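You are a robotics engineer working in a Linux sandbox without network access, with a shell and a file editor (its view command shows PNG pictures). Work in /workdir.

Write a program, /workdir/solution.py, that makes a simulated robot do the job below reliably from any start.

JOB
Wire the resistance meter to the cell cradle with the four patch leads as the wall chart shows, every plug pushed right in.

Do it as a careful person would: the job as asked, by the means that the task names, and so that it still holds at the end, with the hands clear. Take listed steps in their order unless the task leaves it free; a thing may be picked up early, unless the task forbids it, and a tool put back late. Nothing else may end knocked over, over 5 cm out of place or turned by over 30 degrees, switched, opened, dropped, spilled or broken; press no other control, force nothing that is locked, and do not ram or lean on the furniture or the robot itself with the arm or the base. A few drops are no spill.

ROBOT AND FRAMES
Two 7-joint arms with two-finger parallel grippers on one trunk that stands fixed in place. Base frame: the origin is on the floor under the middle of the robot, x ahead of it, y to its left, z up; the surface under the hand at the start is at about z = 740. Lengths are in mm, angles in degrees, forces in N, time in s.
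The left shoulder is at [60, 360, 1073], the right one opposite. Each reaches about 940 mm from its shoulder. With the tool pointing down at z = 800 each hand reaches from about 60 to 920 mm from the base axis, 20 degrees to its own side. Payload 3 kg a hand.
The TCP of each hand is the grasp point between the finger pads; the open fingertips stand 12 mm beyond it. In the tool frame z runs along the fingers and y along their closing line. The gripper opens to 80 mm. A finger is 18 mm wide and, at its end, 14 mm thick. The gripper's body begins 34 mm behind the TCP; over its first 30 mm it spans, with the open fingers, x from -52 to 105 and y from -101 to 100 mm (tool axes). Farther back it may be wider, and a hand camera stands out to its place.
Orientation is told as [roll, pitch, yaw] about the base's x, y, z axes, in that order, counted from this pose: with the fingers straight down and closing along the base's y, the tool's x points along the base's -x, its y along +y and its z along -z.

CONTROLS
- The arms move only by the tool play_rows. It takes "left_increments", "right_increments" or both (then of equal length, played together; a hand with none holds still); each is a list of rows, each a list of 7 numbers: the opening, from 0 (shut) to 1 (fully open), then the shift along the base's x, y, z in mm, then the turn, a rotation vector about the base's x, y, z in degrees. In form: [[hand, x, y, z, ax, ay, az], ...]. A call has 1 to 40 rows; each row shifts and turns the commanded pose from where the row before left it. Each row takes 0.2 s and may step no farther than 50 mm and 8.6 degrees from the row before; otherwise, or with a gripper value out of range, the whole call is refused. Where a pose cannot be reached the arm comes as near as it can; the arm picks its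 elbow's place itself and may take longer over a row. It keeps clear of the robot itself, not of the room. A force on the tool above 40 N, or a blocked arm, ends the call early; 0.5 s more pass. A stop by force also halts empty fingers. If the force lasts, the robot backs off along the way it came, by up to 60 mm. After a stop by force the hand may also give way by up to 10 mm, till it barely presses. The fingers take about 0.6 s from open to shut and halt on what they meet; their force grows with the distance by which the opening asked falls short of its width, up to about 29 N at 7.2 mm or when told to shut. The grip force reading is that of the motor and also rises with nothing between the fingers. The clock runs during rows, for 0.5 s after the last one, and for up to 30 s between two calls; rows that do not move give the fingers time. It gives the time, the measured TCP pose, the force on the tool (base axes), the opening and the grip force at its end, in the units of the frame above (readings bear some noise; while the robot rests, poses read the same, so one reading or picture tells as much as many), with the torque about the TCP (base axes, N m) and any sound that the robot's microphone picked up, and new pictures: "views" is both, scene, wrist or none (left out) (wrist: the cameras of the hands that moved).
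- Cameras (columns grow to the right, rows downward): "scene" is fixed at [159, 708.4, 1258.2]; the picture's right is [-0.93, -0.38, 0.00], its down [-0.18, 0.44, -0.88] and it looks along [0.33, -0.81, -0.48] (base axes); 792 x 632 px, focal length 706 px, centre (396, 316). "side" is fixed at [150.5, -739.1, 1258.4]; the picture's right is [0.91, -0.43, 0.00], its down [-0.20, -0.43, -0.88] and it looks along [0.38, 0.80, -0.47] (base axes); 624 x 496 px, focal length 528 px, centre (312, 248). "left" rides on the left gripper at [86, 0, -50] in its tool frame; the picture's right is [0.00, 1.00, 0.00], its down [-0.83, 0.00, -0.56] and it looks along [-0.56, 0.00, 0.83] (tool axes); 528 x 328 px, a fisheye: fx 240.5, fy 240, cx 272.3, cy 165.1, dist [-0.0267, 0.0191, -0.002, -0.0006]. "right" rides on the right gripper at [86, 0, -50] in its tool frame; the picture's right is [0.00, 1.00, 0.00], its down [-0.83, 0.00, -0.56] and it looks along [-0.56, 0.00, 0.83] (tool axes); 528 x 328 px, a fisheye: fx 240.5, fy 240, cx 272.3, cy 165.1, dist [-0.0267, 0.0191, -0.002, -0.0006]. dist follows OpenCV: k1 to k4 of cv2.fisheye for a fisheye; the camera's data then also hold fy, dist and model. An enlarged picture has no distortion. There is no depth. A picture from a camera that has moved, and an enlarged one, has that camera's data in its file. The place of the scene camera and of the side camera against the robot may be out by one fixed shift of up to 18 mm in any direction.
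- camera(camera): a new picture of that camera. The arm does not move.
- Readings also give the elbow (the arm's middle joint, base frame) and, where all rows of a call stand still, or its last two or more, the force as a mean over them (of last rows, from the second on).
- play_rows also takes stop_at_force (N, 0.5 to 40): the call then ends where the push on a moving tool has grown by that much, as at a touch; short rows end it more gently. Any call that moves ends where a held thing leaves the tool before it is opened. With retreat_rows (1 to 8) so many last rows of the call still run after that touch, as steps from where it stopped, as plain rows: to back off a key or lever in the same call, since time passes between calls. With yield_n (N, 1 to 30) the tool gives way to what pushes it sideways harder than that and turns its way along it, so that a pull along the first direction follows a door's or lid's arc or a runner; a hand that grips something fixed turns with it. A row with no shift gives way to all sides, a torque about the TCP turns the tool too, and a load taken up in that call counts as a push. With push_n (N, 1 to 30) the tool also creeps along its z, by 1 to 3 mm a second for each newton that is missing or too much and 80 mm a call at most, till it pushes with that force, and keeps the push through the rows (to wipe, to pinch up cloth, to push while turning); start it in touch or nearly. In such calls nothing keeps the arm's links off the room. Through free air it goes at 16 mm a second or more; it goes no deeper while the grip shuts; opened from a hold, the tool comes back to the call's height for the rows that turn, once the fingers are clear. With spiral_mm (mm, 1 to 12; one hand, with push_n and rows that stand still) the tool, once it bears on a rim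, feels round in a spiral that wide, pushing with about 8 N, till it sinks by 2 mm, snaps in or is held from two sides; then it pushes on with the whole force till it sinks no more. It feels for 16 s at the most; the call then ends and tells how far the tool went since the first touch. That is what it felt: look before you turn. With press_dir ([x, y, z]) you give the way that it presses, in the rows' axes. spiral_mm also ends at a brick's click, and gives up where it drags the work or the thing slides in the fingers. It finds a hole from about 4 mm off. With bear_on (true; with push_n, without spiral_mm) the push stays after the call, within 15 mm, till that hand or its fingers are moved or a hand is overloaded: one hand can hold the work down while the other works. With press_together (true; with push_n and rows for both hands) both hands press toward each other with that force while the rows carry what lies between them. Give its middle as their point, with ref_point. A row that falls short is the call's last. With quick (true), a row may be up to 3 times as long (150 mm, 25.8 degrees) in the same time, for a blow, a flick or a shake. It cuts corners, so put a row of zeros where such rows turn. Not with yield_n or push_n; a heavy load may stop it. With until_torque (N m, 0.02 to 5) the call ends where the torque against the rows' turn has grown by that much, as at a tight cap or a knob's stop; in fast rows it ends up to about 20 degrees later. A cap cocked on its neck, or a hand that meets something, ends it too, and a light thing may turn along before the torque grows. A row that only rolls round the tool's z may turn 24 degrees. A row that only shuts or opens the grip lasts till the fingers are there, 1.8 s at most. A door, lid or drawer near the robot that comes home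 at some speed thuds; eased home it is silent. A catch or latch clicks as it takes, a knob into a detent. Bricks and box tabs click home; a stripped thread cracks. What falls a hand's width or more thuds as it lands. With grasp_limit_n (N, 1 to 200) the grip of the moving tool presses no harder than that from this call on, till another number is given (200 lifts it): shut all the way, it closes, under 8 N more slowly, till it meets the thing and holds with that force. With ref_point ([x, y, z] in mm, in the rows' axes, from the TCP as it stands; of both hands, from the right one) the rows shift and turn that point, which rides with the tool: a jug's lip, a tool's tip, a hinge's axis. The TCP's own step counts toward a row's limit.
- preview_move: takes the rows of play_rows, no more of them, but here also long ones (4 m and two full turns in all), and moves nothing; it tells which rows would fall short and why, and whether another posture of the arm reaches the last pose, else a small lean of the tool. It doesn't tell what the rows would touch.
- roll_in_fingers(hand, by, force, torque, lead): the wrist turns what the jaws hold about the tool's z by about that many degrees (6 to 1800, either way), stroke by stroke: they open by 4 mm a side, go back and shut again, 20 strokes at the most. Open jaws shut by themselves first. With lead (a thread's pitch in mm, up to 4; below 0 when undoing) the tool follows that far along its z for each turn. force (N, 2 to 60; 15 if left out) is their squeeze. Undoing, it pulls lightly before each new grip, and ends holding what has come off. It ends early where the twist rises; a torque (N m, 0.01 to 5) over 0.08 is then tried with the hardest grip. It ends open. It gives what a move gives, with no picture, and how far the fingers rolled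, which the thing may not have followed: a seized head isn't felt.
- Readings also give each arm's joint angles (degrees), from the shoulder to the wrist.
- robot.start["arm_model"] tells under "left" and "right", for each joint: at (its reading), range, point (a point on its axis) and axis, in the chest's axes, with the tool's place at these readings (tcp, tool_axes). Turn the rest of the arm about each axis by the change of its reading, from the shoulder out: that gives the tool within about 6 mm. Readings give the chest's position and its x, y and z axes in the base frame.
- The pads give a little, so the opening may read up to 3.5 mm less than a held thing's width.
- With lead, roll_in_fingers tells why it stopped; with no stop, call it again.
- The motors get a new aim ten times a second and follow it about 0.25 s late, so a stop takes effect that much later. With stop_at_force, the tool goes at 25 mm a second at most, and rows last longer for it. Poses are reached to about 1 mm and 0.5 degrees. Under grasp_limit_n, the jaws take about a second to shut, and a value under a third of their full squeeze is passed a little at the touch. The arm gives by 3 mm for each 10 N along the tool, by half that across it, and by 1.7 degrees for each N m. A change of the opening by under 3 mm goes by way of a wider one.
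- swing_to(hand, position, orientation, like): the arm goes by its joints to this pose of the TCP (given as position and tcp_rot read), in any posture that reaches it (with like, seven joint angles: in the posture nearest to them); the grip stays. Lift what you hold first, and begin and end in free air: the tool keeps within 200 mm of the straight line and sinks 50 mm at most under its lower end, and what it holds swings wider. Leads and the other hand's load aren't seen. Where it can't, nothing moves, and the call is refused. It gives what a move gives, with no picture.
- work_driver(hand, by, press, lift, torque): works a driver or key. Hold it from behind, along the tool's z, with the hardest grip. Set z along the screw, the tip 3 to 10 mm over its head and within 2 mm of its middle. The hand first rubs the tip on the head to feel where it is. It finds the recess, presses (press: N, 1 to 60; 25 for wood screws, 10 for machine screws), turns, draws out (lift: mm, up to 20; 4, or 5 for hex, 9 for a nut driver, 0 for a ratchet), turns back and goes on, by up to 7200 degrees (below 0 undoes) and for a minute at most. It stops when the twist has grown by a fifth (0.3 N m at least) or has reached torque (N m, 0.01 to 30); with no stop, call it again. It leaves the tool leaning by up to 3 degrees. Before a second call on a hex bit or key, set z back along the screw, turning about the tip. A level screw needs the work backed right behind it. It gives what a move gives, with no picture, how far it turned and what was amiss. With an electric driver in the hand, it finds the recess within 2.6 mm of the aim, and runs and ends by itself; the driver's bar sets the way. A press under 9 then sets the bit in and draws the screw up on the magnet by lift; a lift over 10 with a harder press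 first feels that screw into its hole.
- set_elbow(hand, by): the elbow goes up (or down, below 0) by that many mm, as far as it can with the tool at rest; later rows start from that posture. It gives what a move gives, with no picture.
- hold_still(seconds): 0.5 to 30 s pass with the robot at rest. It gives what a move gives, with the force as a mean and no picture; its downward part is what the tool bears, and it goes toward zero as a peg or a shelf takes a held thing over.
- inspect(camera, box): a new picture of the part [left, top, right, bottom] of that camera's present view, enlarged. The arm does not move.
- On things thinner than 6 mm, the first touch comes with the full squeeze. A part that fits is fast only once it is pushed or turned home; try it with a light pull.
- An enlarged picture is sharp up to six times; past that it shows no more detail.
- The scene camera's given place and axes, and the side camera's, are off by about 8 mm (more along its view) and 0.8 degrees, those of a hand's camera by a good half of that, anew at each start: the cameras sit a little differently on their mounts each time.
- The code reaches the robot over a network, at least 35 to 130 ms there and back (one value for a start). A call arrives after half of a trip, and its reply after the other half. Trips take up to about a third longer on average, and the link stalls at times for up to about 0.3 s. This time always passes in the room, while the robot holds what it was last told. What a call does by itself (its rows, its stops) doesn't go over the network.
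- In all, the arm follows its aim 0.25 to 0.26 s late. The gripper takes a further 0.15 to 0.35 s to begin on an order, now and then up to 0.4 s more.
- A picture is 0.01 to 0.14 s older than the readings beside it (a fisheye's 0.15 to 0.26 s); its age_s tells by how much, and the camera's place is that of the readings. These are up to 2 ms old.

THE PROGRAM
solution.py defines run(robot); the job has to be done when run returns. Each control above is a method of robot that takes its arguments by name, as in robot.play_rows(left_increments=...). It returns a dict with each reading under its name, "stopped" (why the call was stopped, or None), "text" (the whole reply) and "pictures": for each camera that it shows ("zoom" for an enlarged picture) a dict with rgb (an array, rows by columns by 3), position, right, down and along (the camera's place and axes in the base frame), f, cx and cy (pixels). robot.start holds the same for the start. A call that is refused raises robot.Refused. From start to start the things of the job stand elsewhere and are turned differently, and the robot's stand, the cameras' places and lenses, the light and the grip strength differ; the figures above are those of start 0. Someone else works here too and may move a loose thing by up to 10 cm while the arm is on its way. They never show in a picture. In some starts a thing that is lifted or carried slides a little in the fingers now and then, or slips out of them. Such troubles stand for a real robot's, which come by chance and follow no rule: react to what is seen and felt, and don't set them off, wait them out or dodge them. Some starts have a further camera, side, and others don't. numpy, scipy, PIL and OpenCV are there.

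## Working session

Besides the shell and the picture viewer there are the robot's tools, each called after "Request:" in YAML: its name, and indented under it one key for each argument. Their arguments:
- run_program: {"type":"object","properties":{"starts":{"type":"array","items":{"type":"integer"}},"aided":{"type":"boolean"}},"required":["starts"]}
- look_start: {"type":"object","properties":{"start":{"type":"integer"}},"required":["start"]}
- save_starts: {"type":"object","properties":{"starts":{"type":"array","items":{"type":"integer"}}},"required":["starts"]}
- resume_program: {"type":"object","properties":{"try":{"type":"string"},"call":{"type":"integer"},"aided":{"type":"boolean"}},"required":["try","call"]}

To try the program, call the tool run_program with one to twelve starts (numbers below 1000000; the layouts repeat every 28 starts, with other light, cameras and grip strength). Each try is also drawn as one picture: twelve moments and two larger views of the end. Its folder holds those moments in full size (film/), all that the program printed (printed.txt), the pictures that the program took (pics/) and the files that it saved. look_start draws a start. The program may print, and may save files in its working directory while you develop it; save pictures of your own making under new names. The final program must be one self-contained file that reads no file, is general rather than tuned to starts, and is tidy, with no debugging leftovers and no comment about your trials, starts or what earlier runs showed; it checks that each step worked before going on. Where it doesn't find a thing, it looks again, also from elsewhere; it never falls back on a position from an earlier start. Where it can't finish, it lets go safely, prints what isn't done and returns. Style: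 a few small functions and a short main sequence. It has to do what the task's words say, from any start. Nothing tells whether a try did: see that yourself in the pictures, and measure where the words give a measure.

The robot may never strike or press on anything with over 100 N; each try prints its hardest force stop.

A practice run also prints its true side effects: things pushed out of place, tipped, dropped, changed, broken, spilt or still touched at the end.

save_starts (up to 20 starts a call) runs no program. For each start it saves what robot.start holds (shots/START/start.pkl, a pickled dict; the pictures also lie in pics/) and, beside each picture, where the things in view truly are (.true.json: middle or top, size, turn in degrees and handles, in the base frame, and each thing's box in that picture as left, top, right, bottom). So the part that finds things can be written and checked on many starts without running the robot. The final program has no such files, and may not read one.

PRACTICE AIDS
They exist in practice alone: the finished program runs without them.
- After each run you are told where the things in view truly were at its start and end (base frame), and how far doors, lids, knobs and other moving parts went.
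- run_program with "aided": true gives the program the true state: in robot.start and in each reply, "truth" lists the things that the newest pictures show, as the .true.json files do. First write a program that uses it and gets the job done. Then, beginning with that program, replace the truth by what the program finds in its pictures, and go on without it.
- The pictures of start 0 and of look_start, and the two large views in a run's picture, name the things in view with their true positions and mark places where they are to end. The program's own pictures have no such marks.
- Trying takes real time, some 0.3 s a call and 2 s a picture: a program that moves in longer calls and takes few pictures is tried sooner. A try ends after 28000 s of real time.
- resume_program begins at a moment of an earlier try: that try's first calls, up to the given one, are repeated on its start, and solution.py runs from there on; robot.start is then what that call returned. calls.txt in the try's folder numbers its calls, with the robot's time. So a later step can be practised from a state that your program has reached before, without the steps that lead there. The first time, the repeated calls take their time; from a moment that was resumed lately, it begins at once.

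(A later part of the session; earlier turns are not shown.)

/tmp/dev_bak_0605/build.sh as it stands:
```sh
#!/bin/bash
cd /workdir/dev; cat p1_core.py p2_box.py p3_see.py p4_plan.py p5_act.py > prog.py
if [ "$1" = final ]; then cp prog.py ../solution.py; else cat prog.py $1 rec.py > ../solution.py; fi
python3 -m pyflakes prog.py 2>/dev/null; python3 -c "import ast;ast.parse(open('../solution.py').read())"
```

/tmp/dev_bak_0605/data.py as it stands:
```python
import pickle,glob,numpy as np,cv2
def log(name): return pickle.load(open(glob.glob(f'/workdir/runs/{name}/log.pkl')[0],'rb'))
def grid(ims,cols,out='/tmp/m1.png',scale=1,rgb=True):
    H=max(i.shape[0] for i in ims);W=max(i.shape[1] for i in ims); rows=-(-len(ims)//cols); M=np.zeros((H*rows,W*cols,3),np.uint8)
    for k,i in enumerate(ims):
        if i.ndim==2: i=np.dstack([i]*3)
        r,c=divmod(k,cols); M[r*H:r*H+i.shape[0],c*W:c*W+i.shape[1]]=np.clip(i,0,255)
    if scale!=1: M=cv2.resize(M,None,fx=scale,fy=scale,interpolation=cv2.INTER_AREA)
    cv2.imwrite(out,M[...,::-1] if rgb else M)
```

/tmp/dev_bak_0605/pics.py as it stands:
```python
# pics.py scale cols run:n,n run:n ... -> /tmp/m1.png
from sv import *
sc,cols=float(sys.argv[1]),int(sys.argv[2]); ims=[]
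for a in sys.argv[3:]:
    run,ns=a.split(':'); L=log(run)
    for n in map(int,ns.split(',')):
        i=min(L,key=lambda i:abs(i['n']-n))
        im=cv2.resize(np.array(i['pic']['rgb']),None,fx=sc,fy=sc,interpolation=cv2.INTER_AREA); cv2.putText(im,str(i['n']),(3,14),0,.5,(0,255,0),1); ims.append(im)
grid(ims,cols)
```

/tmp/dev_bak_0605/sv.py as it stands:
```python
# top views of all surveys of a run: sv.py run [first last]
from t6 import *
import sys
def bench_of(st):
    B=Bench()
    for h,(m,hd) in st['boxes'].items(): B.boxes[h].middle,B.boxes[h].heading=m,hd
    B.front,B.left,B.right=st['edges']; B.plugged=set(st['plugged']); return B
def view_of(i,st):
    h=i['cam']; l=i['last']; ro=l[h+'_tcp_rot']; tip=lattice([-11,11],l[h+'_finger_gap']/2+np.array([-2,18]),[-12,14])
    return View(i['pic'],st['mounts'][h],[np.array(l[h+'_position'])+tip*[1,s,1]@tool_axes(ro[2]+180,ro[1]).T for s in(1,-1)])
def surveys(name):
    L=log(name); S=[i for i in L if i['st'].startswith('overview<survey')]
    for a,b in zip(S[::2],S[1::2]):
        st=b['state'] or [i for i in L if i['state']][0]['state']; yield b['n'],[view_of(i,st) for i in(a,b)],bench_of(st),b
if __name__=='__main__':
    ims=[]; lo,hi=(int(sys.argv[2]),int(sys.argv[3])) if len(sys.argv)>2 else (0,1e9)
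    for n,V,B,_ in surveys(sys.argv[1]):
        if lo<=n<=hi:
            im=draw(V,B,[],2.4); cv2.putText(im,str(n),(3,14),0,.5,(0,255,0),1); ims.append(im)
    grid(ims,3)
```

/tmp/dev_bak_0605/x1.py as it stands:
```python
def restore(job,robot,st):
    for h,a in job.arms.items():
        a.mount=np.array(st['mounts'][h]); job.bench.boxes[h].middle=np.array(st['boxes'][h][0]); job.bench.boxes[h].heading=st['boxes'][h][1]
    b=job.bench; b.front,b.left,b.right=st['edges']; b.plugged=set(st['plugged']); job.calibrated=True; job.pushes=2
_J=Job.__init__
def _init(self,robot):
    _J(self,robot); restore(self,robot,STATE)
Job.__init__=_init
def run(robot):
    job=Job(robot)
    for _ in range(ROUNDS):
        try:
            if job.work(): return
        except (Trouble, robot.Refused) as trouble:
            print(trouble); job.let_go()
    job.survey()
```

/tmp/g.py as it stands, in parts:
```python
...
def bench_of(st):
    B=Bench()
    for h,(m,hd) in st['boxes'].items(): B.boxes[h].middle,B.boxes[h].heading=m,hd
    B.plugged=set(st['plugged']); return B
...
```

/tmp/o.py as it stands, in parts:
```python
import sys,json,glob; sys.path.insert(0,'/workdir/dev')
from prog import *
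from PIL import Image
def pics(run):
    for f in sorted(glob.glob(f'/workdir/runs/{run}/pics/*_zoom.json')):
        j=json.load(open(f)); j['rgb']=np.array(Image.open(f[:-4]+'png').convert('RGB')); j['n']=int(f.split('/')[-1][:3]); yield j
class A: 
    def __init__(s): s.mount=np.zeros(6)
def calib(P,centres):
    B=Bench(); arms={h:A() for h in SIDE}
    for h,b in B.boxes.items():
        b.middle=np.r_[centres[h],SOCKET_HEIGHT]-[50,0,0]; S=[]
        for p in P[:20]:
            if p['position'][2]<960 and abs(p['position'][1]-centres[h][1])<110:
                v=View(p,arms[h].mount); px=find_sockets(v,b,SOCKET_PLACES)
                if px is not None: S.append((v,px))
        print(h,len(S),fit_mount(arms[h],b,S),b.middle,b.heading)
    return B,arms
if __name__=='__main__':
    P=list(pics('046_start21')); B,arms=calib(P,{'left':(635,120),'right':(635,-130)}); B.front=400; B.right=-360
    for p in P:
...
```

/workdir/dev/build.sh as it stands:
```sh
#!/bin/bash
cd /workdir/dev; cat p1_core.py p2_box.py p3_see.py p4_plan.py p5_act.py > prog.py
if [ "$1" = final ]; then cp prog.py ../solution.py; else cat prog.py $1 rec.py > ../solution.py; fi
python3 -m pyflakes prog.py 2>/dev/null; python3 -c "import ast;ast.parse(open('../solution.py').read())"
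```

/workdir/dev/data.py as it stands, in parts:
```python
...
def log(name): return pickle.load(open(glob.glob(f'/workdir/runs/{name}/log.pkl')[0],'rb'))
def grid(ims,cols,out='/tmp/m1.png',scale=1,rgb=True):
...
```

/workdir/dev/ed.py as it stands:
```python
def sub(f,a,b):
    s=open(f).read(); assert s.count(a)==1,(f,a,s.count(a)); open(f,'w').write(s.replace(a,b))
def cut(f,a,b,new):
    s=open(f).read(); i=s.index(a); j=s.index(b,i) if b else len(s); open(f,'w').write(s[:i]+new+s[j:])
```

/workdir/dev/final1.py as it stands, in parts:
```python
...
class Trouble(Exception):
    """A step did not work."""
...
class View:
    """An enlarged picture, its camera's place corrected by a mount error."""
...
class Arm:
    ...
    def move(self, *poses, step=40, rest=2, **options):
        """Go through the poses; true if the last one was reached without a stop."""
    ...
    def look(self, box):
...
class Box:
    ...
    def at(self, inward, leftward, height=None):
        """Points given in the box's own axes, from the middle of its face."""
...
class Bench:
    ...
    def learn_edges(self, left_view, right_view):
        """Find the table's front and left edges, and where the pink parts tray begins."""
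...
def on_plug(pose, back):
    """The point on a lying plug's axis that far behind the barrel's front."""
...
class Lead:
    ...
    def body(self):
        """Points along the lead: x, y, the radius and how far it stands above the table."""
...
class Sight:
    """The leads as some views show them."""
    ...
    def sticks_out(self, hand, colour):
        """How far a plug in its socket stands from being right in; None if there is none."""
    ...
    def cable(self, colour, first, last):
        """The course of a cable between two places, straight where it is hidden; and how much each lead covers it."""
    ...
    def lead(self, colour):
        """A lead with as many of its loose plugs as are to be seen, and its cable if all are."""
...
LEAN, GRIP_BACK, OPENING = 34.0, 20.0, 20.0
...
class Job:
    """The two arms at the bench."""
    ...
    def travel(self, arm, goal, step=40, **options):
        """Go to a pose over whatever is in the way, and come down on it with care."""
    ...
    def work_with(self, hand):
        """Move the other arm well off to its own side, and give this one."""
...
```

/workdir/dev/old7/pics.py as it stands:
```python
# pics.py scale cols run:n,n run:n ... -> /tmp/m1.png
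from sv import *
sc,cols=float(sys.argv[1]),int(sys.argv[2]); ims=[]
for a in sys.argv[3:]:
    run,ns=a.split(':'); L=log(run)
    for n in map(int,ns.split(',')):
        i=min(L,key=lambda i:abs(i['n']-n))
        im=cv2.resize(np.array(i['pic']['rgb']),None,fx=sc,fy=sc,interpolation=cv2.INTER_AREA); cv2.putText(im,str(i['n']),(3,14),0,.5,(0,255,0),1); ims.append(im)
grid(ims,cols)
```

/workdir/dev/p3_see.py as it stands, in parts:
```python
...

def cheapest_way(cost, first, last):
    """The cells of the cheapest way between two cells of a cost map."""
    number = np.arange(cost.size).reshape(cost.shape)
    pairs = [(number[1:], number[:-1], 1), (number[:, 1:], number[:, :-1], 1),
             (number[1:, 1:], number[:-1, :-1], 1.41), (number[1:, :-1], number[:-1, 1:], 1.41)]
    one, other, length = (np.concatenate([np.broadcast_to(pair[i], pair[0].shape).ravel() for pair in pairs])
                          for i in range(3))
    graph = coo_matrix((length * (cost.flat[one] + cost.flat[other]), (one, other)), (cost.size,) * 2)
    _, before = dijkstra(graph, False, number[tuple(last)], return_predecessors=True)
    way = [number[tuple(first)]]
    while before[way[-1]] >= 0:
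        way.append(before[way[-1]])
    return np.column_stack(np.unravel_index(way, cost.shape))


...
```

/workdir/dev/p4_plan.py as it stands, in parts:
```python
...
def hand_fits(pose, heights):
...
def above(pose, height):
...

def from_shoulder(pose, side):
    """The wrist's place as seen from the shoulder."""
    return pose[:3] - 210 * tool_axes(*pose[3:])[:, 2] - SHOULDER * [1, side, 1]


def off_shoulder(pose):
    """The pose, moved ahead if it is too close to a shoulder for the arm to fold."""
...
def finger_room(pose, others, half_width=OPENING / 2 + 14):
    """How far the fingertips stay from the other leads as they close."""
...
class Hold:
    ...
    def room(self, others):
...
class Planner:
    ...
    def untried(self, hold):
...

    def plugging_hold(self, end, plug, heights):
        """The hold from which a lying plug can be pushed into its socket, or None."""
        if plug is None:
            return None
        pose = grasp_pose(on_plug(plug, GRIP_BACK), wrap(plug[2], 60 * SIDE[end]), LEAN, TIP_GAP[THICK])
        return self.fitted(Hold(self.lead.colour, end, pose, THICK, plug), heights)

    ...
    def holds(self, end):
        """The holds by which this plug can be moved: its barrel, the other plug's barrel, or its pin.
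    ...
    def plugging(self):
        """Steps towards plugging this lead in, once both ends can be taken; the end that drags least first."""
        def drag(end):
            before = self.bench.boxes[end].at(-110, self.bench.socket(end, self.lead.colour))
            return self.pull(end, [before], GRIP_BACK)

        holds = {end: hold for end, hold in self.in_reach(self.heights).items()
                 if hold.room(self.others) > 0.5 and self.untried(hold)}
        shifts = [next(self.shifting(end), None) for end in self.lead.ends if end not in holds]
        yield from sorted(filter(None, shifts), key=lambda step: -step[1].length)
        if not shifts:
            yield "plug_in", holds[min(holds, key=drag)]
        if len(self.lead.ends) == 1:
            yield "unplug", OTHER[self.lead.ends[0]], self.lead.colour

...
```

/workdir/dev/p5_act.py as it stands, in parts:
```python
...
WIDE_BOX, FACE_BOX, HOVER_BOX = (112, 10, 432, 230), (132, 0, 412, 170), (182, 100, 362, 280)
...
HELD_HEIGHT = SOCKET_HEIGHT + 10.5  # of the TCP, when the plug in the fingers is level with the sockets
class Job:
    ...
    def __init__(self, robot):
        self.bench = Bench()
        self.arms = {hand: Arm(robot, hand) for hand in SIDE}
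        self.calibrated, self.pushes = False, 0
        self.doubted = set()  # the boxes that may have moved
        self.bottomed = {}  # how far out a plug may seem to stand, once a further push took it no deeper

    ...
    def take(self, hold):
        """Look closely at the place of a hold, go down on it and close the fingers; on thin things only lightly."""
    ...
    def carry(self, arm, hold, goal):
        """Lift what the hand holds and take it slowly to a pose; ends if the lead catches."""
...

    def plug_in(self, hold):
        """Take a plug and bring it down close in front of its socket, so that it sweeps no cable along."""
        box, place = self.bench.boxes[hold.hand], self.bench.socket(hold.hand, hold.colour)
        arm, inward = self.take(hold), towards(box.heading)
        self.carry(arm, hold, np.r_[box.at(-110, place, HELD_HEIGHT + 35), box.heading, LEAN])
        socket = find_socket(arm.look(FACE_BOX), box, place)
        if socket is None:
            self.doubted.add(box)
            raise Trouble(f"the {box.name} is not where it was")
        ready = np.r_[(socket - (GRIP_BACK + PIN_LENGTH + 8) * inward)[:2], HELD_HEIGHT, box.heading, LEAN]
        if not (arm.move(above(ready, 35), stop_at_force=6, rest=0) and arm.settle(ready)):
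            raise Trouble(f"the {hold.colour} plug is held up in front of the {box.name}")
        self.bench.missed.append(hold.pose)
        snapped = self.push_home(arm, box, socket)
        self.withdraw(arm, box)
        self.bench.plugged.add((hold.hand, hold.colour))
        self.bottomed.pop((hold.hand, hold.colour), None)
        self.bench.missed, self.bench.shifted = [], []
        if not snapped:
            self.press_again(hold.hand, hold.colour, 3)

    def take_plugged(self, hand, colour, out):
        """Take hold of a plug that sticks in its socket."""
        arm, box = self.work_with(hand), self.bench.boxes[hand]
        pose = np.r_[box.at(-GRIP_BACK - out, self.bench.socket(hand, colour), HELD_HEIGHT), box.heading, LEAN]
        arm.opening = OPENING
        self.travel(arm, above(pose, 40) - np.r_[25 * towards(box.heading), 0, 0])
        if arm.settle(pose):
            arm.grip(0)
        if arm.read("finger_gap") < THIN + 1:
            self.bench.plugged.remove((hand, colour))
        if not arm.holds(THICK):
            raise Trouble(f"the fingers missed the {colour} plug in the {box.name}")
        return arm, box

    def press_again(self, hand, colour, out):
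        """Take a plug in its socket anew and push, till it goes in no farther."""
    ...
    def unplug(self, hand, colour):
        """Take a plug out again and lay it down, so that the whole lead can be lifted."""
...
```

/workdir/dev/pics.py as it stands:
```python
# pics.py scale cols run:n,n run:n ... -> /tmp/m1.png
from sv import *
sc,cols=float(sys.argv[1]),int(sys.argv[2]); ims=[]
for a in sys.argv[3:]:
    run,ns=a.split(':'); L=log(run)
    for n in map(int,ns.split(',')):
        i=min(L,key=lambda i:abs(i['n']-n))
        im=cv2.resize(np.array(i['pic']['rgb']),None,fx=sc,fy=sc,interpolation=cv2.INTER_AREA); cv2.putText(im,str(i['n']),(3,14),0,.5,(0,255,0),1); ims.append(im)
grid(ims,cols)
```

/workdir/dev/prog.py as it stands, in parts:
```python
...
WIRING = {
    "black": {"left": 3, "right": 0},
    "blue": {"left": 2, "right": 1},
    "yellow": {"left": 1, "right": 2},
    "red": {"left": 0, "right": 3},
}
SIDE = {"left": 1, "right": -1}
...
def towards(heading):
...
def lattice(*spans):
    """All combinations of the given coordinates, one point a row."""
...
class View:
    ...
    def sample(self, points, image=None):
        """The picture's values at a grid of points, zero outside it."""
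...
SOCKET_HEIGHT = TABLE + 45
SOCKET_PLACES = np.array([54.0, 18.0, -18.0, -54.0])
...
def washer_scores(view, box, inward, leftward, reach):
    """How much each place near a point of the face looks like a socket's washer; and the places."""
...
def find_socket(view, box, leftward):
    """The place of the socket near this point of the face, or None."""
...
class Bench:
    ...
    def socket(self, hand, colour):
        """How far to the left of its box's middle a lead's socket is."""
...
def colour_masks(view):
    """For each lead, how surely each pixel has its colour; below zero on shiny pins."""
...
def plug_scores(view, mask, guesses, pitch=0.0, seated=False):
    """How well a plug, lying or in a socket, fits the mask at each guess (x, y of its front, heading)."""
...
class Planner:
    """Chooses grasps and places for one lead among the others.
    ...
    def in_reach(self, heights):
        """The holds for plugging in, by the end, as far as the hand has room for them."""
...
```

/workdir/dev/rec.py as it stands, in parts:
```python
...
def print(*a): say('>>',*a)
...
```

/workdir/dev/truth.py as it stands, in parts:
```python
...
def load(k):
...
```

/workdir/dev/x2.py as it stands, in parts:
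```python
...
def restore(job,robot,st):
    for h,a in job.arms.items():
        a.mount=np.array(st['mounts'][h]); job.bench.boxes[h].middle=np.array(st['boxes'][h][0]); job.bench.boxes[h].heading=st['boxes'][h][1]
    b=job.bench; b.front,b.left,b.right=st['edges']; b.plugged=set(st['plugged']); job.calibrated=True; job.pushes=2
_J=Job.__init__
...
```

View /tmp/m1.png

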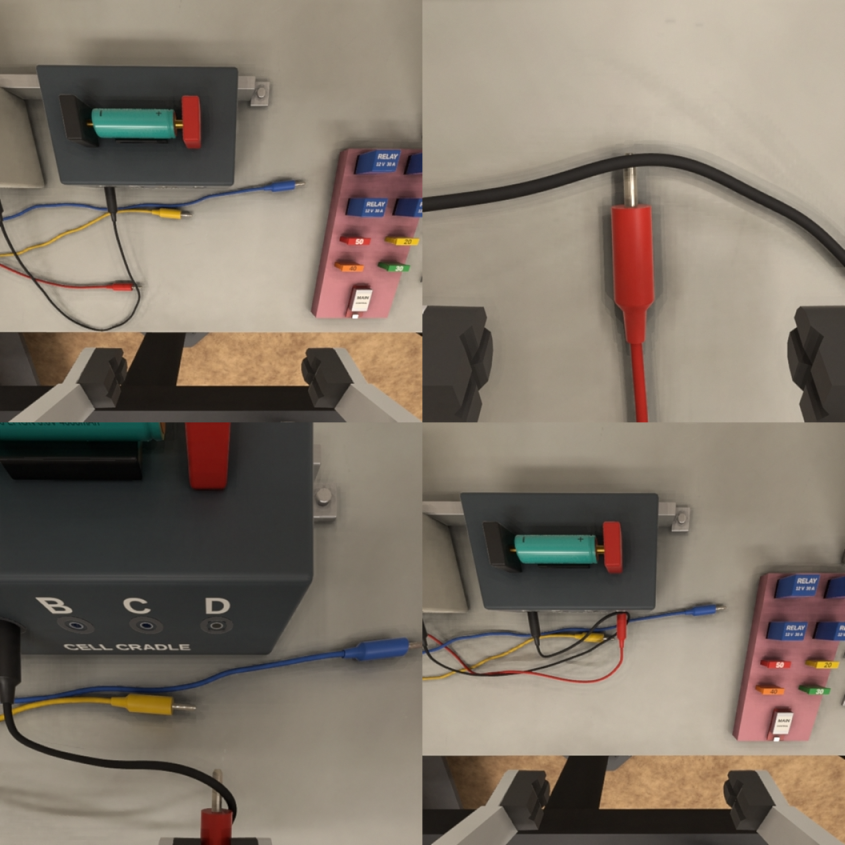

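```bash
cd /workdir/dev; cat > /tmp/st.py <<'E'
import sys; sys.path.insert(0,'/tmp')
from o import *
P=list(pics('046_start21')); B,arms=calib(P,{'left':(635,120),'right':(635,-130)})
V=[View(p,arms[h].mount) for p,h in zip(P[:2],('left','right'))]
print([ (p['n'],np.round(p['position']).tolist()) for p in P[:3]])
B.learn_edges(*V)
S=dict(mounts={h:a.mount.tolist() for h,a in arms.items()},boxes={h:(b.middle.tolist(),float(b.heading)) for h,b in B.boxes.items()},edges=[float(B.front),float(B.left),float(B.right)],plugged=[('left','black'),('right','black')])
open('/workdir/dev/s21.py','w').write(f'STATE={S!r}\n'); print(S)
E
python3 /tmp/st.py
cat > /tmp/x.py <<'E'
def run(robot):
    job=Job(robot); job.bench.plugged.add(('right','red'))
    arm=job.work_with('right'); box=job.bench.boxes['right']; arm.opening=60
    for place in (-54,54):
        for inward,z in ((-110,830),(-80,830),(-62,830),(-62,815)):
            job.travel(arm,np.r_[box.at(inward,place,z),box.heading,LEAN],rest=3)
            arm.look((212,70,332,190))
E
(cat s21.py; echo ROUNDS=1; cat x1.py /tmp/x.py) > x2.py; ./build.sh x2.py
```

```text
left 4 0.10015229466605047 [585.64648041 119.10907111 785.        ] -0.10745825585764515
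right 4 0.11794592941903724 [ 584.75712236 -130.05352054  785.        ] -0.3538597551565053
[(5, [476.0, 199.0, 1070.0]), (6, [476.0, -200.0, 1069.0]), (9, [484.0, 314.0, 1103.0])]
{'mounts': {'left': [2.2126302502348194, -0.19144963586875324, 0.743868889059828, -0.2508867919045052, -0.29023087567310996, -0.4600420671271335], 'right': [-1.469057882260162, 1.1421007640096346, 3.8325693191482784, 0.13541026195989206, 0.07833133044428305, 0.24036323947134466]}, 'boxes': {'left': ([585.6464804106818, 119.10907111392869, 785.0], -0.10745825585764515), 'right': ([584.7571223571562, -130.0535205438462, 785.0], -0.3538597551565053)}, 'edges': [350.0, 529.0, -371.75598910535814], 'plugged': [('left', 'black'), ('right', 'black')]}
```

Request:
resume_program:
  try: "046_start21"
  call: 171

```text
start 21: the program ran to its end; ended at 440 s after 16 calls; force stops 0; side effects: none; picture: runs/047_start21/film.png
truly, at the start (base frame, mm): red patch lead middle [531.0, 118.0, 743.0]; red banana plug middle [558.0, 374.0, 746.0], turned -6.0 degrees; red banana plug middle [501.0, -139.0, 746.0], turned -5.0 degrees; yellow patch lead middle [505.0, 107.0, 742.0]; yellow banana plug middle [463.0, 360.0, 746.0], turned 10.0 degrees; yellow banana plug middle [552.0, -143.0, 746.0], turned -5.0 degrees; blue patch lead middle [563.0, -40.0, 743.0]; blue banana plug middle [530.0, 216.0, 746.0], turned 7.0 degrees; blue banana plug middle [589.0, -298.0, 746.0], turned 7.0 degrees; black patch lead middle [471.0, -20.0, 742.0]; black banana plug middle [442.0, 237.0, 746.0], turned 6.0 degrees; black banana plug middle [497.0, -278.0, 746.0], turned 6.0 degrees; cell cradle middle [635.0, -130.0, 795.0], turned -90.0 degrees; blue relay middle [563.0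, -393.0, 773.0], turned -90.0 degrees; red blade fuse middle [520.0, -393.0, 765.0], turned -90.0 degrees; orange blade fuse middle [483.0, -393.0, 765.0], turned -90.0 degrees
truly, at the end (base frame, mm): red patch lead middle [518.0, 2.0, 768.0]; red banana plug middle [574.0, 174.0, 785.0], turned -90.0 degrees; red banana plug middle [572.0, -184.0, 785.0], turned 84.0 degrees; yellow patch lead middle [505.0, 108.0, 743.0]; yellow banana plug middle [463.0, 364.0, 746.0], turned 5.0 degrees; yellow banana plug middle [552.0, -144.0, 746.0], turned -4.0 degrees; blue patch lead middle [555.0, -41.0, 745.0]; blue banana plug middle [526.0, 217.0, 746.0], turned -2.0 degrees; blue banana plug middle [589.0, -298.0, 746.0], turned 7.0 degrees; black patch lead middle [536.0, -85.0, 774.0]; black banana plug middle [574.0, 66.0, 785.0], turned -90.0 degrees; black banana plug middle [574.0, -76.0, 785.0], turned 91.0 degrees; cell cradle middle [635.0, -130.0, 795.0], turned -90.0 degrees; resistance meter middle [635.0, 120.0, 797.0], turned -90.0 degrees; red blade fuse middle [520.0, -393.0, 765.0], turned -90.0 degrees; blue relay middle [563.0, -393.0, 773.0], turned -90.0 degrees
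```

```bash
cd /workdir/dev; python3 - <<'E'
from data import grid,log
import numpy as np
L=log('047_start21')
grid([np.array(i['pic']['rgb']) for i in L],4,scale=0.62)
print([(i['n'],np.round(i['pic']['position']).tolist()) for i in L])
E
```

```text
[(2, [514.0, -185.0, 916.0]), (4, [549.0, -184.0, 922.0]), (6, [568.0, -184.0, 921.0]), (8, [568.0, -184.0, 907.0]), (10, [521.0, -75.0, 923.0]), (12, [550.0, -76.0, 921.0]), (14, [570.0, -74.0, 922.0]), (16, [570.0, -73.0, 907.0])]
```

View /tmp/m1.png

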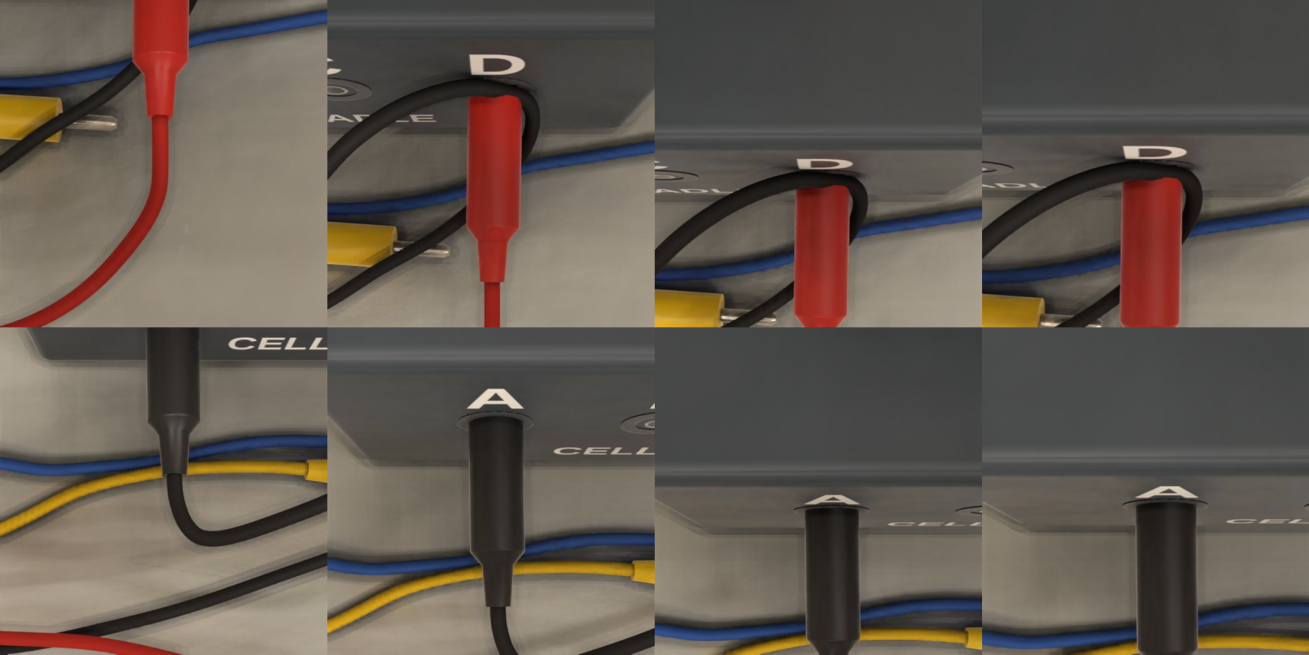

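```bash
cd /workdir/dev; cat > /tmp/q.py <<'E'
import sys; sys.path.insert(0,'/workdir/dev'); sys.path.insert(0,'/tmp')
from prog import *
from data import log
from g import bench_of
for i in log('047_start21'):
    st=i['state']; B=bench_of(st); v=View(i['pic'],st['mounts']['right']); box=B.boxes['right']
    c='red' if i['n']<9 else 'black'; place=B.socket('right',c); M=colour_masks(v)[c]
    outs, asides, turns = lattice(np.arange(-6, 18, 0.25), np.arange(-4, 5), [-5, 0, 5]).T
    g=np.c_[box.at(-outs, place + asides)[:, :2], box.heading + turns]
    s=plug_scores(v,M,g,seated=True); k=s.argmax()
    sc,pts=washer_scores(v,box,0,place,(7,7))
    print(i['n'],c,outs[k],asides[k],turns[k],round(s[k],2),'washer',round(float(sc.max()),2))
E
python3 /tmp/q.py
```

```text
2 red 6.25 1.0 0.0 0.87 washer 0.0
4 red 1.0 1.0 0.0 0.94 washer 0.27
6 red -5.75 1.0 0.0 0.81 washer 0.09
8 red -5.5 1.0 0.0 0.79 washer 0.11
10 black -0.75 0.0 0.0 0.84 washer 0.0
12 black -1.5 0.0 0.0 0.88 washer 0.03
14 black -5.75 0.0 0.0 0.7 washer 0.03
16 black -6.0 -2.0 -5.0 0.55 washer 0.02
```

```bash
cd /workdir/dev; cat > /tmp/q2.py <<'E'
import sys,pickle,glob,os; sys.path.insert(0,'/workdir/dev'); sys.path.insert(0,'/tmp')
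from prog import *
from g import bench_of
from o import pics,calib
def meas(v,B,h,cs,tag):
    box=B.boxes[h]; R=[]; M=colour_masks(v)
    lat=(v.origin-box.middle)@towards(box.heading+90); own=SOCKET_PLACES[np.abs(SOCKET_PLACES-lat).argmin()]
    so=find_socket(v,box,own)
    if so is None: return R
    off=(so-box.at(0,own))@towards(box.heading)
    for c in cs:
        place=B.socket(h,c)
        if abs(place-own)>40: continue
        outs, asides, turns = lattice(np.arange(-6, 18, 0.5), np.arange(-4, 5), [-5, 0, 5]).T
        g=np.c_[box.at(-outs, place + asides)[:, :2], box.heading + turns]
        s=plug_scores(v,M[c],g,seated=True); k=s.argmax()
        R.append((tag,h,c,float(outs[k]),round(float(off),1),round(float(s[k]),2)))
    return R
def one(run):
    R=[]
    for i in pickle.load(open(run+'/log.pkl','rb')):
        if i['st']=='plug_in':
            st=i['state']; B=bench_of(st); h=i['cam']
            cs=[c for hh,c in B.plugged if hh==h]
            if cs: R+=meas(View(i['pic'],st['mounts'][h]),B,h,cs,(os.path.basename(run),i['n']))
    return R
if __name__=='__main__':
    from multiprocessing import Pool
    with Pool(2) as P: R=sum(P.map(one,sorted(glob.glob('/workdir/runs/039_*')+glob.glob('/workdir/runs/04[05]_*'))),[])
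    from collections import Counter
    for h in SIDE:
        print(h,'off',np.percentile([r[4] for r in R if r[1]==h],[0,5,50,95,100]))
        for c in WIRING: print(h,c,sorted(Counter(round((r[3]+r[4])*2)/2 for r in R if r[1]==h and r[2]==c).items()),min(r[5] for r in R if r[1]==h and r[2]==c))
    print(sorted(R,key=lambda r:-r[3]-r[4])[:8])
    P=list(pics('046_start21')); B,arms=calib(P,{'left':(635,120),'right':(635,-130)})
    for p in P:
        if p['n']>200 and 900<p['position'][2]<930 and abs(p['position'][0]-518)<5 and p['position'][1]<-130:
            print(meas(View(p,arms['right'].mount),B,'right',['red'],p['n']))
E
time python3 /tmp/q2.py
```

```text
left off [-1.  -0.4  0.2  0.7  4. ]
left black [(-5.5, 1), (-1.5, 1), (-1.0, 6), (-0.5, 8), (0.0, 15), (0.5, 3), (8.5, 1)] 0.59
left blue [(0.0, 2), (0.5, 1)] 0.94
left yellow [(-1.0, 2), (-0.5, 8), (0.0, 34), (0.5, 19), (1.0, 2)] 0.89
left red [(0.0, 5), (0.5, 4)] 0.91
right off [-0.6   -0.435  0.2    1.     1.5  ]
right black [(-1.0, 4), (-0.5, 15), (0.0, 10), (0.5, 4), (1.0, 2), (1.5, 1), (3.5, 1)] 0.8
right blue [(-0.5, 1), (0.0, 2)] 0.92
right yellow [(-1.0, 15), (-0.5, 27), (0.0, 22), (0.5, 2)] 0.91
right red [(-0.5, 1), (0.0, 7)] 0.91
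[(('039_start142', 357), 'left', 'black', 8.5, 0.2, 0.69), (('039_start142', 333), 'right', 'black', 3.5, -0.2, 0.83), (('039_start141', 247), 'right', 'black', 1.5, 0.1, 0.87), (('039_start146', 317), 'right', 'black', 0.5, 0.4, 0.89), (('039_start148', 468), 'left', 'yellow', 1.0, -0.1, 0.96), (('040_start187', 298), 'left', 'yellow', 0.5, 0.4, 0.94), (('039_start153', 171), 'right', 'black', 1.0, -0.2, 0.88), (('040_start176', 228), 'left', 'red', 0.5, 0.2, 0.94)]
left 4 0.10015229466605047 [585.64648041 119.10907111 785.        ] -0.10745825585764515
right 4 0.11794592941903724 [ 584.75712236 -130.05352054  785.        ] -0.3538597551565053
[(276, 'right', 'red', 1.5, 0.9, 0.93)]
real	0m55.017s
user	0m59.444s
sys	0m6.211s
```

```bash
cd /workdir/dev; mkdir -p old8; cp p?_*.py old8/; cat > /tmp/e.py <<'E'
from ed import *
sub('p4_plan.py','''def from_shoulder(pose, side):''','''def drawn_back(pose):
    """Where the hand draws a plug to, so that its pin comes out from under a cable."""
    return above(pose, 6) - np.r_[34 * towards(pose[3]), 0, 0]


def from_shoulder(pose, side):''')
sub('p4_plan.py','''    def plugging_hold(self, end, plug, heights):''','''    def crossed(self, plug):
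        """Whether a cable lies across a plug's pin or close by it."""
        cables = np.r_[self.others, self.lead.body()[:len(self.lead.cable)]]
        return finger_room(np.r_[on_plug(plug, -4), plug[2]], cables, 2) < 6

    def plugging_hold(self, end, plug, heights):''')
sub('p4_plan.py','''                 if hold.room(self.others) > 0.5 and self.untried(hold)}
''','''                 if hold.room(self.others) > 0.5 and self.untried(hold)
                 and (not self.crossed(hold.plug) or hand_fits(drawn_back(hold.pose), self.heights))}
''')
sub('p4_plan.py','''            yield "plug_in", holds[min(holds, key=drag)]
''','''            hold = holds[min(holds, key=drag)]
            yield "plug_in", hold, self.crossed(hold.plug)
''')
sub('p5_act.py','''    def plug_in(self, hold):''','''    def plug_in(self, hold, crossed):''')
sub('p5_act.py','''        arm, inward = self.take(hold), towards(box.heading)
        self.carry(''','''        arm, inward = self.take(hold), towards(box.heading)
        if crossed:
            arm.move(off_shoulder(drawn_back(arm.aim)), step=7, stop_at_force=6)
        self.carry(''')
sub('p5_act.py','''            self.press_again(hold.hand, hold.colour, 3)

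''','''            self.press_again(hold.hand, hold.colour, 3)
        self.check_seat(arm, hold.colour, (socket - box.middle) @ inward)

    def check_seat(self, arm, colour, setback):
        """Look at a plug from close above; it is drawn again if something keeps it off the face."""
        box, plug = self.bench.boxes[arm.name], (arm.name, colour)
        pose = np.r_[box.at(-80, self.bench.socket(*plug), HELD_HEIGHT + 35), box.heading, LEAN]
        self.travel(arm, pose, rest=3)
        out = Sight([arm.look(HOVER_BOX)], self.bench).sticks_out(*plug)
        print("seat", plug, out, round(setback, 1))
        if out is not None and out + setback > 0.6:
            self.redone.append(plug)
            if self.redone.count(plug) < 3:
                self.unplug(*plug)
            raise Trouble(f"the {colour} plug is not right in the {box.name}")

''')
sub('p5_act.py','''        self.bottomed = {}  #''','''        self.redone = []  # the plugs that were found not to be right in
        self.bottomed = {}  #''')
E
PYTHONPATH=.:$PYTHONPATH python3 /tmp/e.py; sed -i "s/plugged': \[('left', 'black'), ('right', 'black')\]/plugged': [('left', 'black'), ('right', 'black'), ('left', 'red')]/" s21.py
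(cat s21.py; echo ROUNDS=1; cat x1.py) > x2.py; ./build.sh x2.py; cat s21.py | tail -c 120
```

```text
3)}, 'edges': [350.0, 529.0, -371.75598910535814], 'plugged': [('left', 'black'), ('right', 'black'), ('left', 'red')]}
```

Request:
resume_program:
  try: "046_start21"
  call: 145

```text
start 21: the program ran to its end; ended at 389 s after 17 calls; force stops 0; side effects: none; picture: runs/048_start21/film.png
truly, at the start (base frame, mm): red patch lead middle [531.0, 118.0, 743.0]; red banana plug middle [558.0, 374.0, 746.0], turned -6.0 degrees; red banana plug middle [501.0, -139.0, 746.0], turned -5.0 degrees; yellow patch lead middle [505.0, 107.0, 742.0]; yellow banana plug middle [463.0, 360.0, 746.0], turned 10.0 degrees; yellow banana plug middle [552.0, -143.0, 746.0], turned -5.0 degrees; blue patch lead middle [563.0, -40.0, 743.0]; blue banana plug middle [530.0, 216.0, 746.0], turned 7.0 degrees; blue banana plug middle [589.0, -298.0, 746.0], turned 7.0 degrees; black patch lead middle [471.0, -20.0, 742.0]; black banana plug middle [442.0, 237.0, 746.0], turned 6.0 degrees; black banana plug middle [497.0, -278.0, 746.0], turned 6.0 degrees; cell cradle middle [635.0, -130.0, 795.0], turned -90.0 degrees; blue relay middle [563.0, -393.0, 773.0], turned -90.0 degrees; red blade fuse middle [520.0, -393.0, 765.0], turned -90.0 degrees; orange blade fuse middle [483.0, -393.0, 765.0], turned -90.0 degrees
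truly, at the end (base frame, mm): red patch lead middle [505.0, 112.0, 751.0]; red banana plug middle [574.0, 174.0, 785.0], turned -88.0 degrees; red banana plug middle [440.0, -61.0, 746.0], turned 0.0 degrees; yellow patch lead middle [505.0, 108.0, 743.0]; yellow banana plug middle [463.0, 364.0, 746.0], turned 5.0 degrees; yellow banana plug middle [552.0, -143.0, 746.0], turned -5.0 degrees; blue patch lead middle [559.0, -40.0, 743.0]; blue banana plug middle [528.0, 217.0, 746.0], turned 2.0 degrees; blue banana plug middle [589.0, -298.0, 746.0], turned 7.0 degrees; black patch lead middle [439.0, -9.0, 761.0]; black banana plug middle [574.0, 66.0, 785.0], turned -90.0 degrees; black banana plug middle [574.0, -76.0, 785.0], turned 91.0 degrees; resistance meter middle [635.0, 120.0, 797.0], turned -90.0 degrees; cell cradle middle [635.0, -130.0, 795.0], turned -90.0 degrees; blue relay middle [563.0, -393.0, 773.0], turned -90.0 degrees; red blade fuse middle [520.0, -393.0, 765.0], turned -90.0 degrees
```

```bash
cd /workdir/dev; cut -c1-170 ../runs/048_start21/log.txt; python3 pics.py 0.8 3 048_start21:3,6,17; cat > /tmp/q3.py <<'E'
import sys; sys.path.insert(0,'/workdir/dev'); sys.path.insert(0,'/tmp')
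from prog import *
from data import log
from g import bench_of
L=log('048_start21'); st=L[0]['state']; B=bench_of(st); B.front,B.left,B.right=st['edges']
S=Sight([View(i['pic'],st['mounts'][i['cam']]) for i in L[:2]],B); leads=[S.lead(c) for c in WIRING]
P=Planner(B,leads[3],leads)
for e,h in P.in_reach(P.heights).items(): print(e,h.pose,h.room(P.others),P.crossed(h.plug),hand_fits(drawn_back(h.pose),P.heights))
E
python3 /tmp/q3.py
```

```text
#1 pic left overview<survey
#2 pic right overview<survey
== #2 press_again left red 5.0
#3 t356 r [400.9,-612.5,947.6] h-60 l20 F[0,0,0] g80.0 q[-3,-16,-38,159,-47,22,-119] e1397 work_with<take_plugged<press_again  
#4 t359 l [533.9,172.2,835.7] h-0 l34 F[0,0,0] g20.0 q[34,20,-17,132,-123,6,-38] e1342 travel<take_plugged<press_again  
#5 t362 l [559.5,174.5,794.8] h-0 l34 F[0,0,0] g20.0 q[28,28,-11,125,-131,7,-31] e1311 take_plugged<press_again  
#6 t363 l [560.3,172.5,797.6] h-0 l34 F[0,0,0] g20.0 q[29,28,-12,125,-130,7,-32] e1313 take_plugged<press_again  
#7 t364 l [561.7,172.8,795.3] h-0 l34 F[0,0,0] g20.0 q[28,29,-12,124,-130,7,-31] e1312 take_plugged<press_again  
#8 t366 l [561.5,173.1,795.2] h-0 l34 F[0,1,0] g10.6 q[29,29,-12,125,-130,7,-32] e1312 grip<take_plugged<press_again  
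#9 t369 l [561.7,173.6,795.1] h-0 l33 F[-23,6,5] g10.6 q[29,29,-12,124,-129,6,-32] e1309 press_again  
#10 t370 l [561.6,173.7,795.1] h-0 l33 F[-20,6,3] g10.6 q[28,29,-12,124,-129,6,-33] e1309 withdraw<press_again  
#11 t372 l [561.6,173.8,795.2] h-0 l33 F[0,0,0] g19.7 q[28,29,-12,124,-129,6,-33] e1312 grip<withdraw<press_again  
#12 t375 l [546.8,172.8,835.0] h0 l34 F[0,0,0] g19.7 q[32,21,-16,130,-124,6,-38] e1336 withdraw<press_again  
#13 t382 l [487.7,172.8,983.4] h-0 l-0 F[0,0,0] g19.7 q[8,-7,16,140,2,46,-158] e1393 withdraw<press_again  
#14 t385 l [504.2,198.0,1000.4] h-0 l14 F[0,0,1] g79.8 q[6,-13,15,148,-3,31,-157] e1398 look_down<stand_back<overview  
#15 t388 r [509.1,-202.1,997.4] h-0 l14 F[0,1,0] g80.0 q[42,-12,-23,147,-18,32,-146] e1400 look_down<stand_back<overview  
#16 pic left overview<survey
#17 pic right overview<survey
right [441.50547763 -50.69557822 756.681187   -91.5         34.        ] 16.60524990580399 True True
```

```bash
cd /workdir/dev; python3 pics.py 1 2 048_start21:1,16
```

```text
(no output)
```

View /tmp/m1.png

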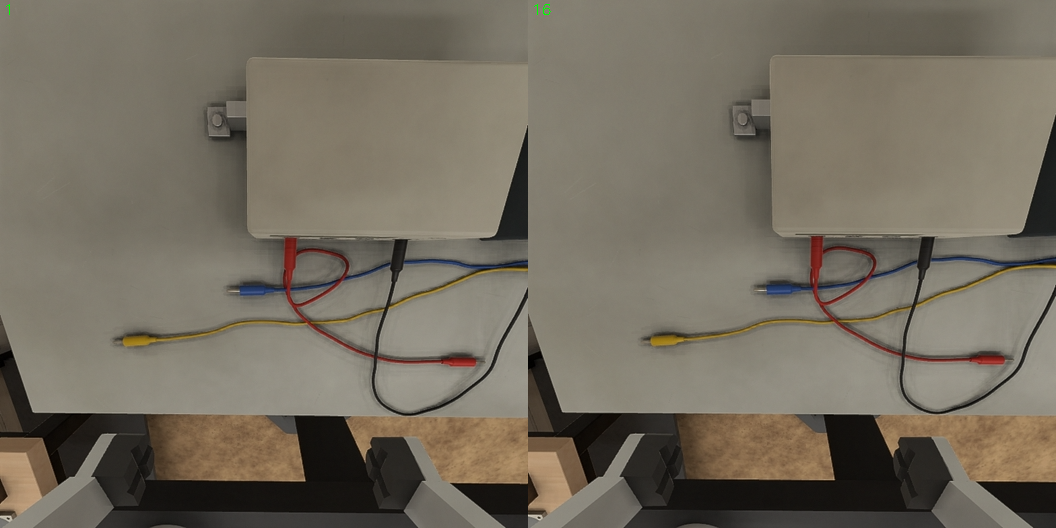

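```bash
cd /workdir/dev; cat > /tmp/q.py <<'E'
import sys; sys.path.insert(0,'/workdir/dev'); sys.path.insert(0,'/tmp')
from prog import *
from data import log
from g import bench_of
np.set_printoptions(linewidth=200,precision=1,suppress=True)
for i in log('047_start21'):
    st=i['state']; B=bench_of(st); v=View(i['pic'],st['mounts']['right']); box=B.boxes['right']
    c='red' if i['n']<9 else 'black'; place=B.socket('right',c); M=colour_masks(v)[c]
    o,a=np.mgrid[-4:10:0.5,-3:3.1:0.5]
    print(i['n'],c,v.sample(box.at(-o,place+a,SOCKET_HEIGHT+5),M).mean(1))
E
python3 /tmp/q.py
```

```text
2 red [0. 0. 0. 0. 0. 0. 0. 0. 0. 0. 0. 0. 0. 0. 0. 0. 0. 0. 0. 0. 0. 0. 0. 0. 0. 0. 0. 0.]
4 red [-0.1 -0.5 -0.4  0.   0.   0.   0.   0.   0.   0.   0.   0.4  1.   1.   1.   1.   1.   1.   1.   1.   1.   1.   1.   1.   1.   1.   1.   1. ]
6 red [-0.5 -0.2 -0.  -0.1 -0.4  0.   0.   0.   0.   0.   0.   0.3  0.7  1.   1.   1.   1.   1.   1.   1.   1.   1.   1.   1.   1.   1.   1.   1. ]
8 red [-0.5 -0.1 -0.1 -0.3 -0.3  0.   0.   0.   0.   0.   0.   0.3  0.8  1.   1.   1.   1.   1.   1.   1.   1.   1.   1.   1.   1.   1.   1.   1. ]
10 black [0. 0. 0. 0. 0. 0. 0. 0. 0. 0. 0. 0. 0. 0. 0. 0. 0. 0. 0. 0. 0. 0. 0. 0. 0. 0. 1. 1.]
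12 black [-0.2 -0.5 -0.2  0.2  0.3  0.8  1.   1.   1.   1.   1.   1.   1.   1.   1.   1.   1.   1.   1.   1.   1.   1.   1.   1.   1.   1.   1.   1. ]
14 black [-0.  -0.1 -0.4 -0.3 -0.5  0.4  1.   1.   1.   1.   1.   1.   1.   1.   1.   1.   1.   1.   1.   1.   1.   1.   1.   1.   1.   1.   1.   1. ]
16 black [ 0.  -0.3 -0.4 -0.3 -0.5 -0.   1.   1.   1.   1.   1.   1.   1.   1.   1.   1.   1.   1.   1.   0.9  0.9  0.9  0.9  0.9  0.9  0.9  0.9  0.9]
```

```bash
cd /workdir/dev; cat > /tmp/e.py <<'E'
from ed import *
sub('p3_see.py','''def cheapest_way(cost, first, last):''','''def seat_gap(view, colour, box, place):
    """How far off a box's face the barrel of a plug in a socket begins, seen from close above."""
    out, aside = np.mgrid[-3:8:0.25, -3:3.1:0.5]
    barrel = view.sample(box.at(-out, place + aside, SOCKET_HEIGHT + 5), colour_masks(view)[colour])
    return 0.25 * (barrel.mean(1) < 0.4).sum() - 3


def cheapest_way(cost, first, last):''')
cut('p5_act.py','''    def check_seat(self''','''    def take_plugged(''','''    def check_seat(self, arm, colour, setback):
        """Look at a plug from close above; it is drawn out again if something keeps it off the face."""
        box, plug = self.bench.boxes[arm.name], (arm.name, colour)
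        place = self.bench.socket(*plug)
        self.travel(arm, np.r_[box.at(-80, place, HELD_HEIGHT + 35), box.heading, LEAN], rest=3)
        gap = seat_gap(arm.look(FACE_BOX), colour, box, place) + setback
        print("seat", plug, round(gap, 1), round(setback, 1))
        if gap > 1:
            self.redone.append(plug)
            if self.redone.count(plug) < 3:
                self.unplug(*plug)
            raise Trouble(f"the {colour} plug did not go right into the {box.name}")

''')
E
PYTHONPATH=.:$PYTHONPATH python3 /tmp/e.py
(cat s21.py; echo ROUNDS=1; sed 's/job.pushes=2/job.pushes=2; job.bottomed={("left","red"):7}/' x1.py) > x2.py; ./build.sh x2.py
```

```text
(no output)
```

Request:
resume_program:
  try: "046_start21"
  call: 145

```text
start 21: the program ran to its end; ended at 419 s after 29 calls; force stops 0; side effects: none; picture: runs/049_start21/film.png
truly, at the start (base frame, mm): red patch lead middle [531.0, 118.0, 743.0]; red banana plug middle [558.0, 374.0, 746.0], turned -6.0 degrees; red banana plug middle [501.0, -139.0, 746.0], turned -5.0 degrees; yellow patch lead middle [505.0, 107.0, 742.0]; yellow banana plug middle [463.0, 360.0, 746.0], turned 10.0 degrees; yellow banana plug middle [552.0, -143.0, 746.0], turned -5.0 degrees; blue patch lead middle [563.0, -40.0, 743.0]; blue banana plug middle [530.0, 216.0, 746.0], turned 7.0 degrees; blue banana plug middle [589.0, -298.0, 746.0], turned 7.0 degrees; black patch lead middle [471.0, -20.0, 742.0]; black banana plug middle [442.0, 237.0, 746.0], turned 6.0 degrees; black banana plug middle [497.0, -278.0, 746.0], turned 6.0 degrees; cell cradle middle [635.0, -130.0, 795.0], turned -90.0 degrees; blue relay middle [563.0, -393.0, 773.0], turned -90.0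 degrees; red blade fuse middle [520.0, -393.0, 765.0], turned -90.0 degrees; orange blade fuse middle [483.0, -393.0, 765.0], turned -90.0 degrees
truly, at the end (base frame, mm): red patch lead middle [507.0, -1.0, 771.0]; red banana plug middle [574.0, 174.0, 785.0], turned -90.0 degrees; red banana plug middle [574.0, -184.0, 785.0], turned 89.0 degrees; yellow patch lead middle [504.0, 107.0, 743.0]; yellow banana plug middle [463.0, 364.0, 746.0], turned 5.0 degrees; yellow banana plug middle [553.0, -146.0, 746.0], turned 0.0 degrees; blue patch lead middle [551.0, -41.0, 746.0]; blue banana plug middle [525.0, 217.0, 746.0], turned -3.0 degrees; blue banana plug middle [589.0, -298.0, 746.0], turned 7.0 degrees; black patch lead middle [439.0, -10.0, 761.0]; black banana plug middle [574.0, 66.0, 785.0], turned -90.0 degrees; black banana plug middle [574.0, -76.0, 785.0], turned 91.0 degrees; resistance meter middle [635.0, 120.0, 797.0], turned -90.0 degrees; cell cradle middle [635.0, -130.0, 795.0], turned -90.0 degrees; red blade fuse middle [520.0, -393.0, 765.0], turned -90.0 degrees; orange blade fuse middle [483.0, -393.0, 765.0], turned -90.0 degrees
```

```bash
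cd /workdir/dev; cut -c1-150 ../runs/049_start21/log.txt | sed 's/ q\[[^]]*\] e[0-9]*//'
```

```text
#1 pic left overview<survey
#2 pic right overview<survey
== #2 plug_in hold(red,right,[442, -51, 757, -92, 34],s=0,o20) True
#3 t357 l [399.3,607.4,947.2] h60 l20 F[0,0,0] g80.0 work_with<take<plug_in  
#4 t361 r [440.2,-48.7,809.1] h-92 l34 F[0,0,0] g59.7 travel<take<plug_in  
#5 pic right look_closely<take<plug_in
#6 t364 r [439.8,-49.0,770.0] h-91 l34 F[0,0,0] g20.1 take<plug_in  
#7 t365 r [440.6,-52.2,773.7] h-91 l34 F[0,0,0] g20.1 take<plug_in  
#8 t366 r [440.8,-53.5,772.7] h-91 l34 F[0,0,0] g20.1 take<plug_in  
#9 t370 r [440.9,-52.6,755.2] h-91 l34 F[0,0,2] g20.1 take<plug_in  
#10 t371 r [440.8,-52.6,755.2] h-91 l34 F[0,0,0] g11.3 grip<take<plug_in  
#11 t372 r [440.8,-52.6,755.2] h-91 l34 F[0,0,0] g10.8 grip<take<plug_in  
#12 t374 r [443.3,-18.3,760.7] h-91 l34 F[0,0,0] g10.8 plug_in  
#13 t376 r [443.3,-18.9,799.9] h-91 l34 F[0,0,0] g10.8 carry<plug_in  
#14 t384 r [474.4,-181.8,831.2] h-1 l34 F[0,0,0] g10.7 travel<carry<plug_in  
#15 pic right plug_in
#16 t388 r [539.8,-183.1,831.7] h-1 l34 F[0,0,-1] g10.7 plug_in  
#17 t390 r [540.9,-181.6,795.5] h-1 l34 F[0,0,0] g10.7 plug_in  
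#18 t392 r [541.9,-183.4,795.6] h-1 l34 F[0,0,0] g10.7 plug_in  
#19 t396 r [566.1,-183.7,794.3] h-1 l33 F[-5,0,-2] g10.7 push<push_home<plug_in ['heard: snap'] STOP  it sank and be
#20 t397 r [566.1,-183.7,794.2] h-1 l33 F[4,0,0] g10.7 withdraw<plug_in  
#21 t399 r [566.1,-183.7,794.3] h-1 l33 F[0,0,0] g19.6 grip<withdraw<plug_in  
#22 t401 r [539.0,-182.1,832.6] h-1 l33 F[-1,0,0] g19.6 withdraw<plug_in  
#23 t409 r [493.8,-184.3,983.6] h-0 l0 F[0,0,0] g19.6 withdraw<plug_in  
#24 t412 r [505.1,-182.6,829.4] h-0 l34 F[0,0,0] g19.6 travel<check_seat<plug_in  
#25 pic right check_seat<plug_in
>> seat ('right', 'red') -1.0 0.5
#26 t416 r [504.6,-198.0,997.4] h0 l14 F[-1,0,0] g79.7 look_down<stand_back<overview  
#27 t419 l [505.8,192.9,995.5] h-0 l14 F[0,0,0] g80.0 look_down<stand_back<overview  
#28 pic left overview<survey
#29 pic right overview<survey
```

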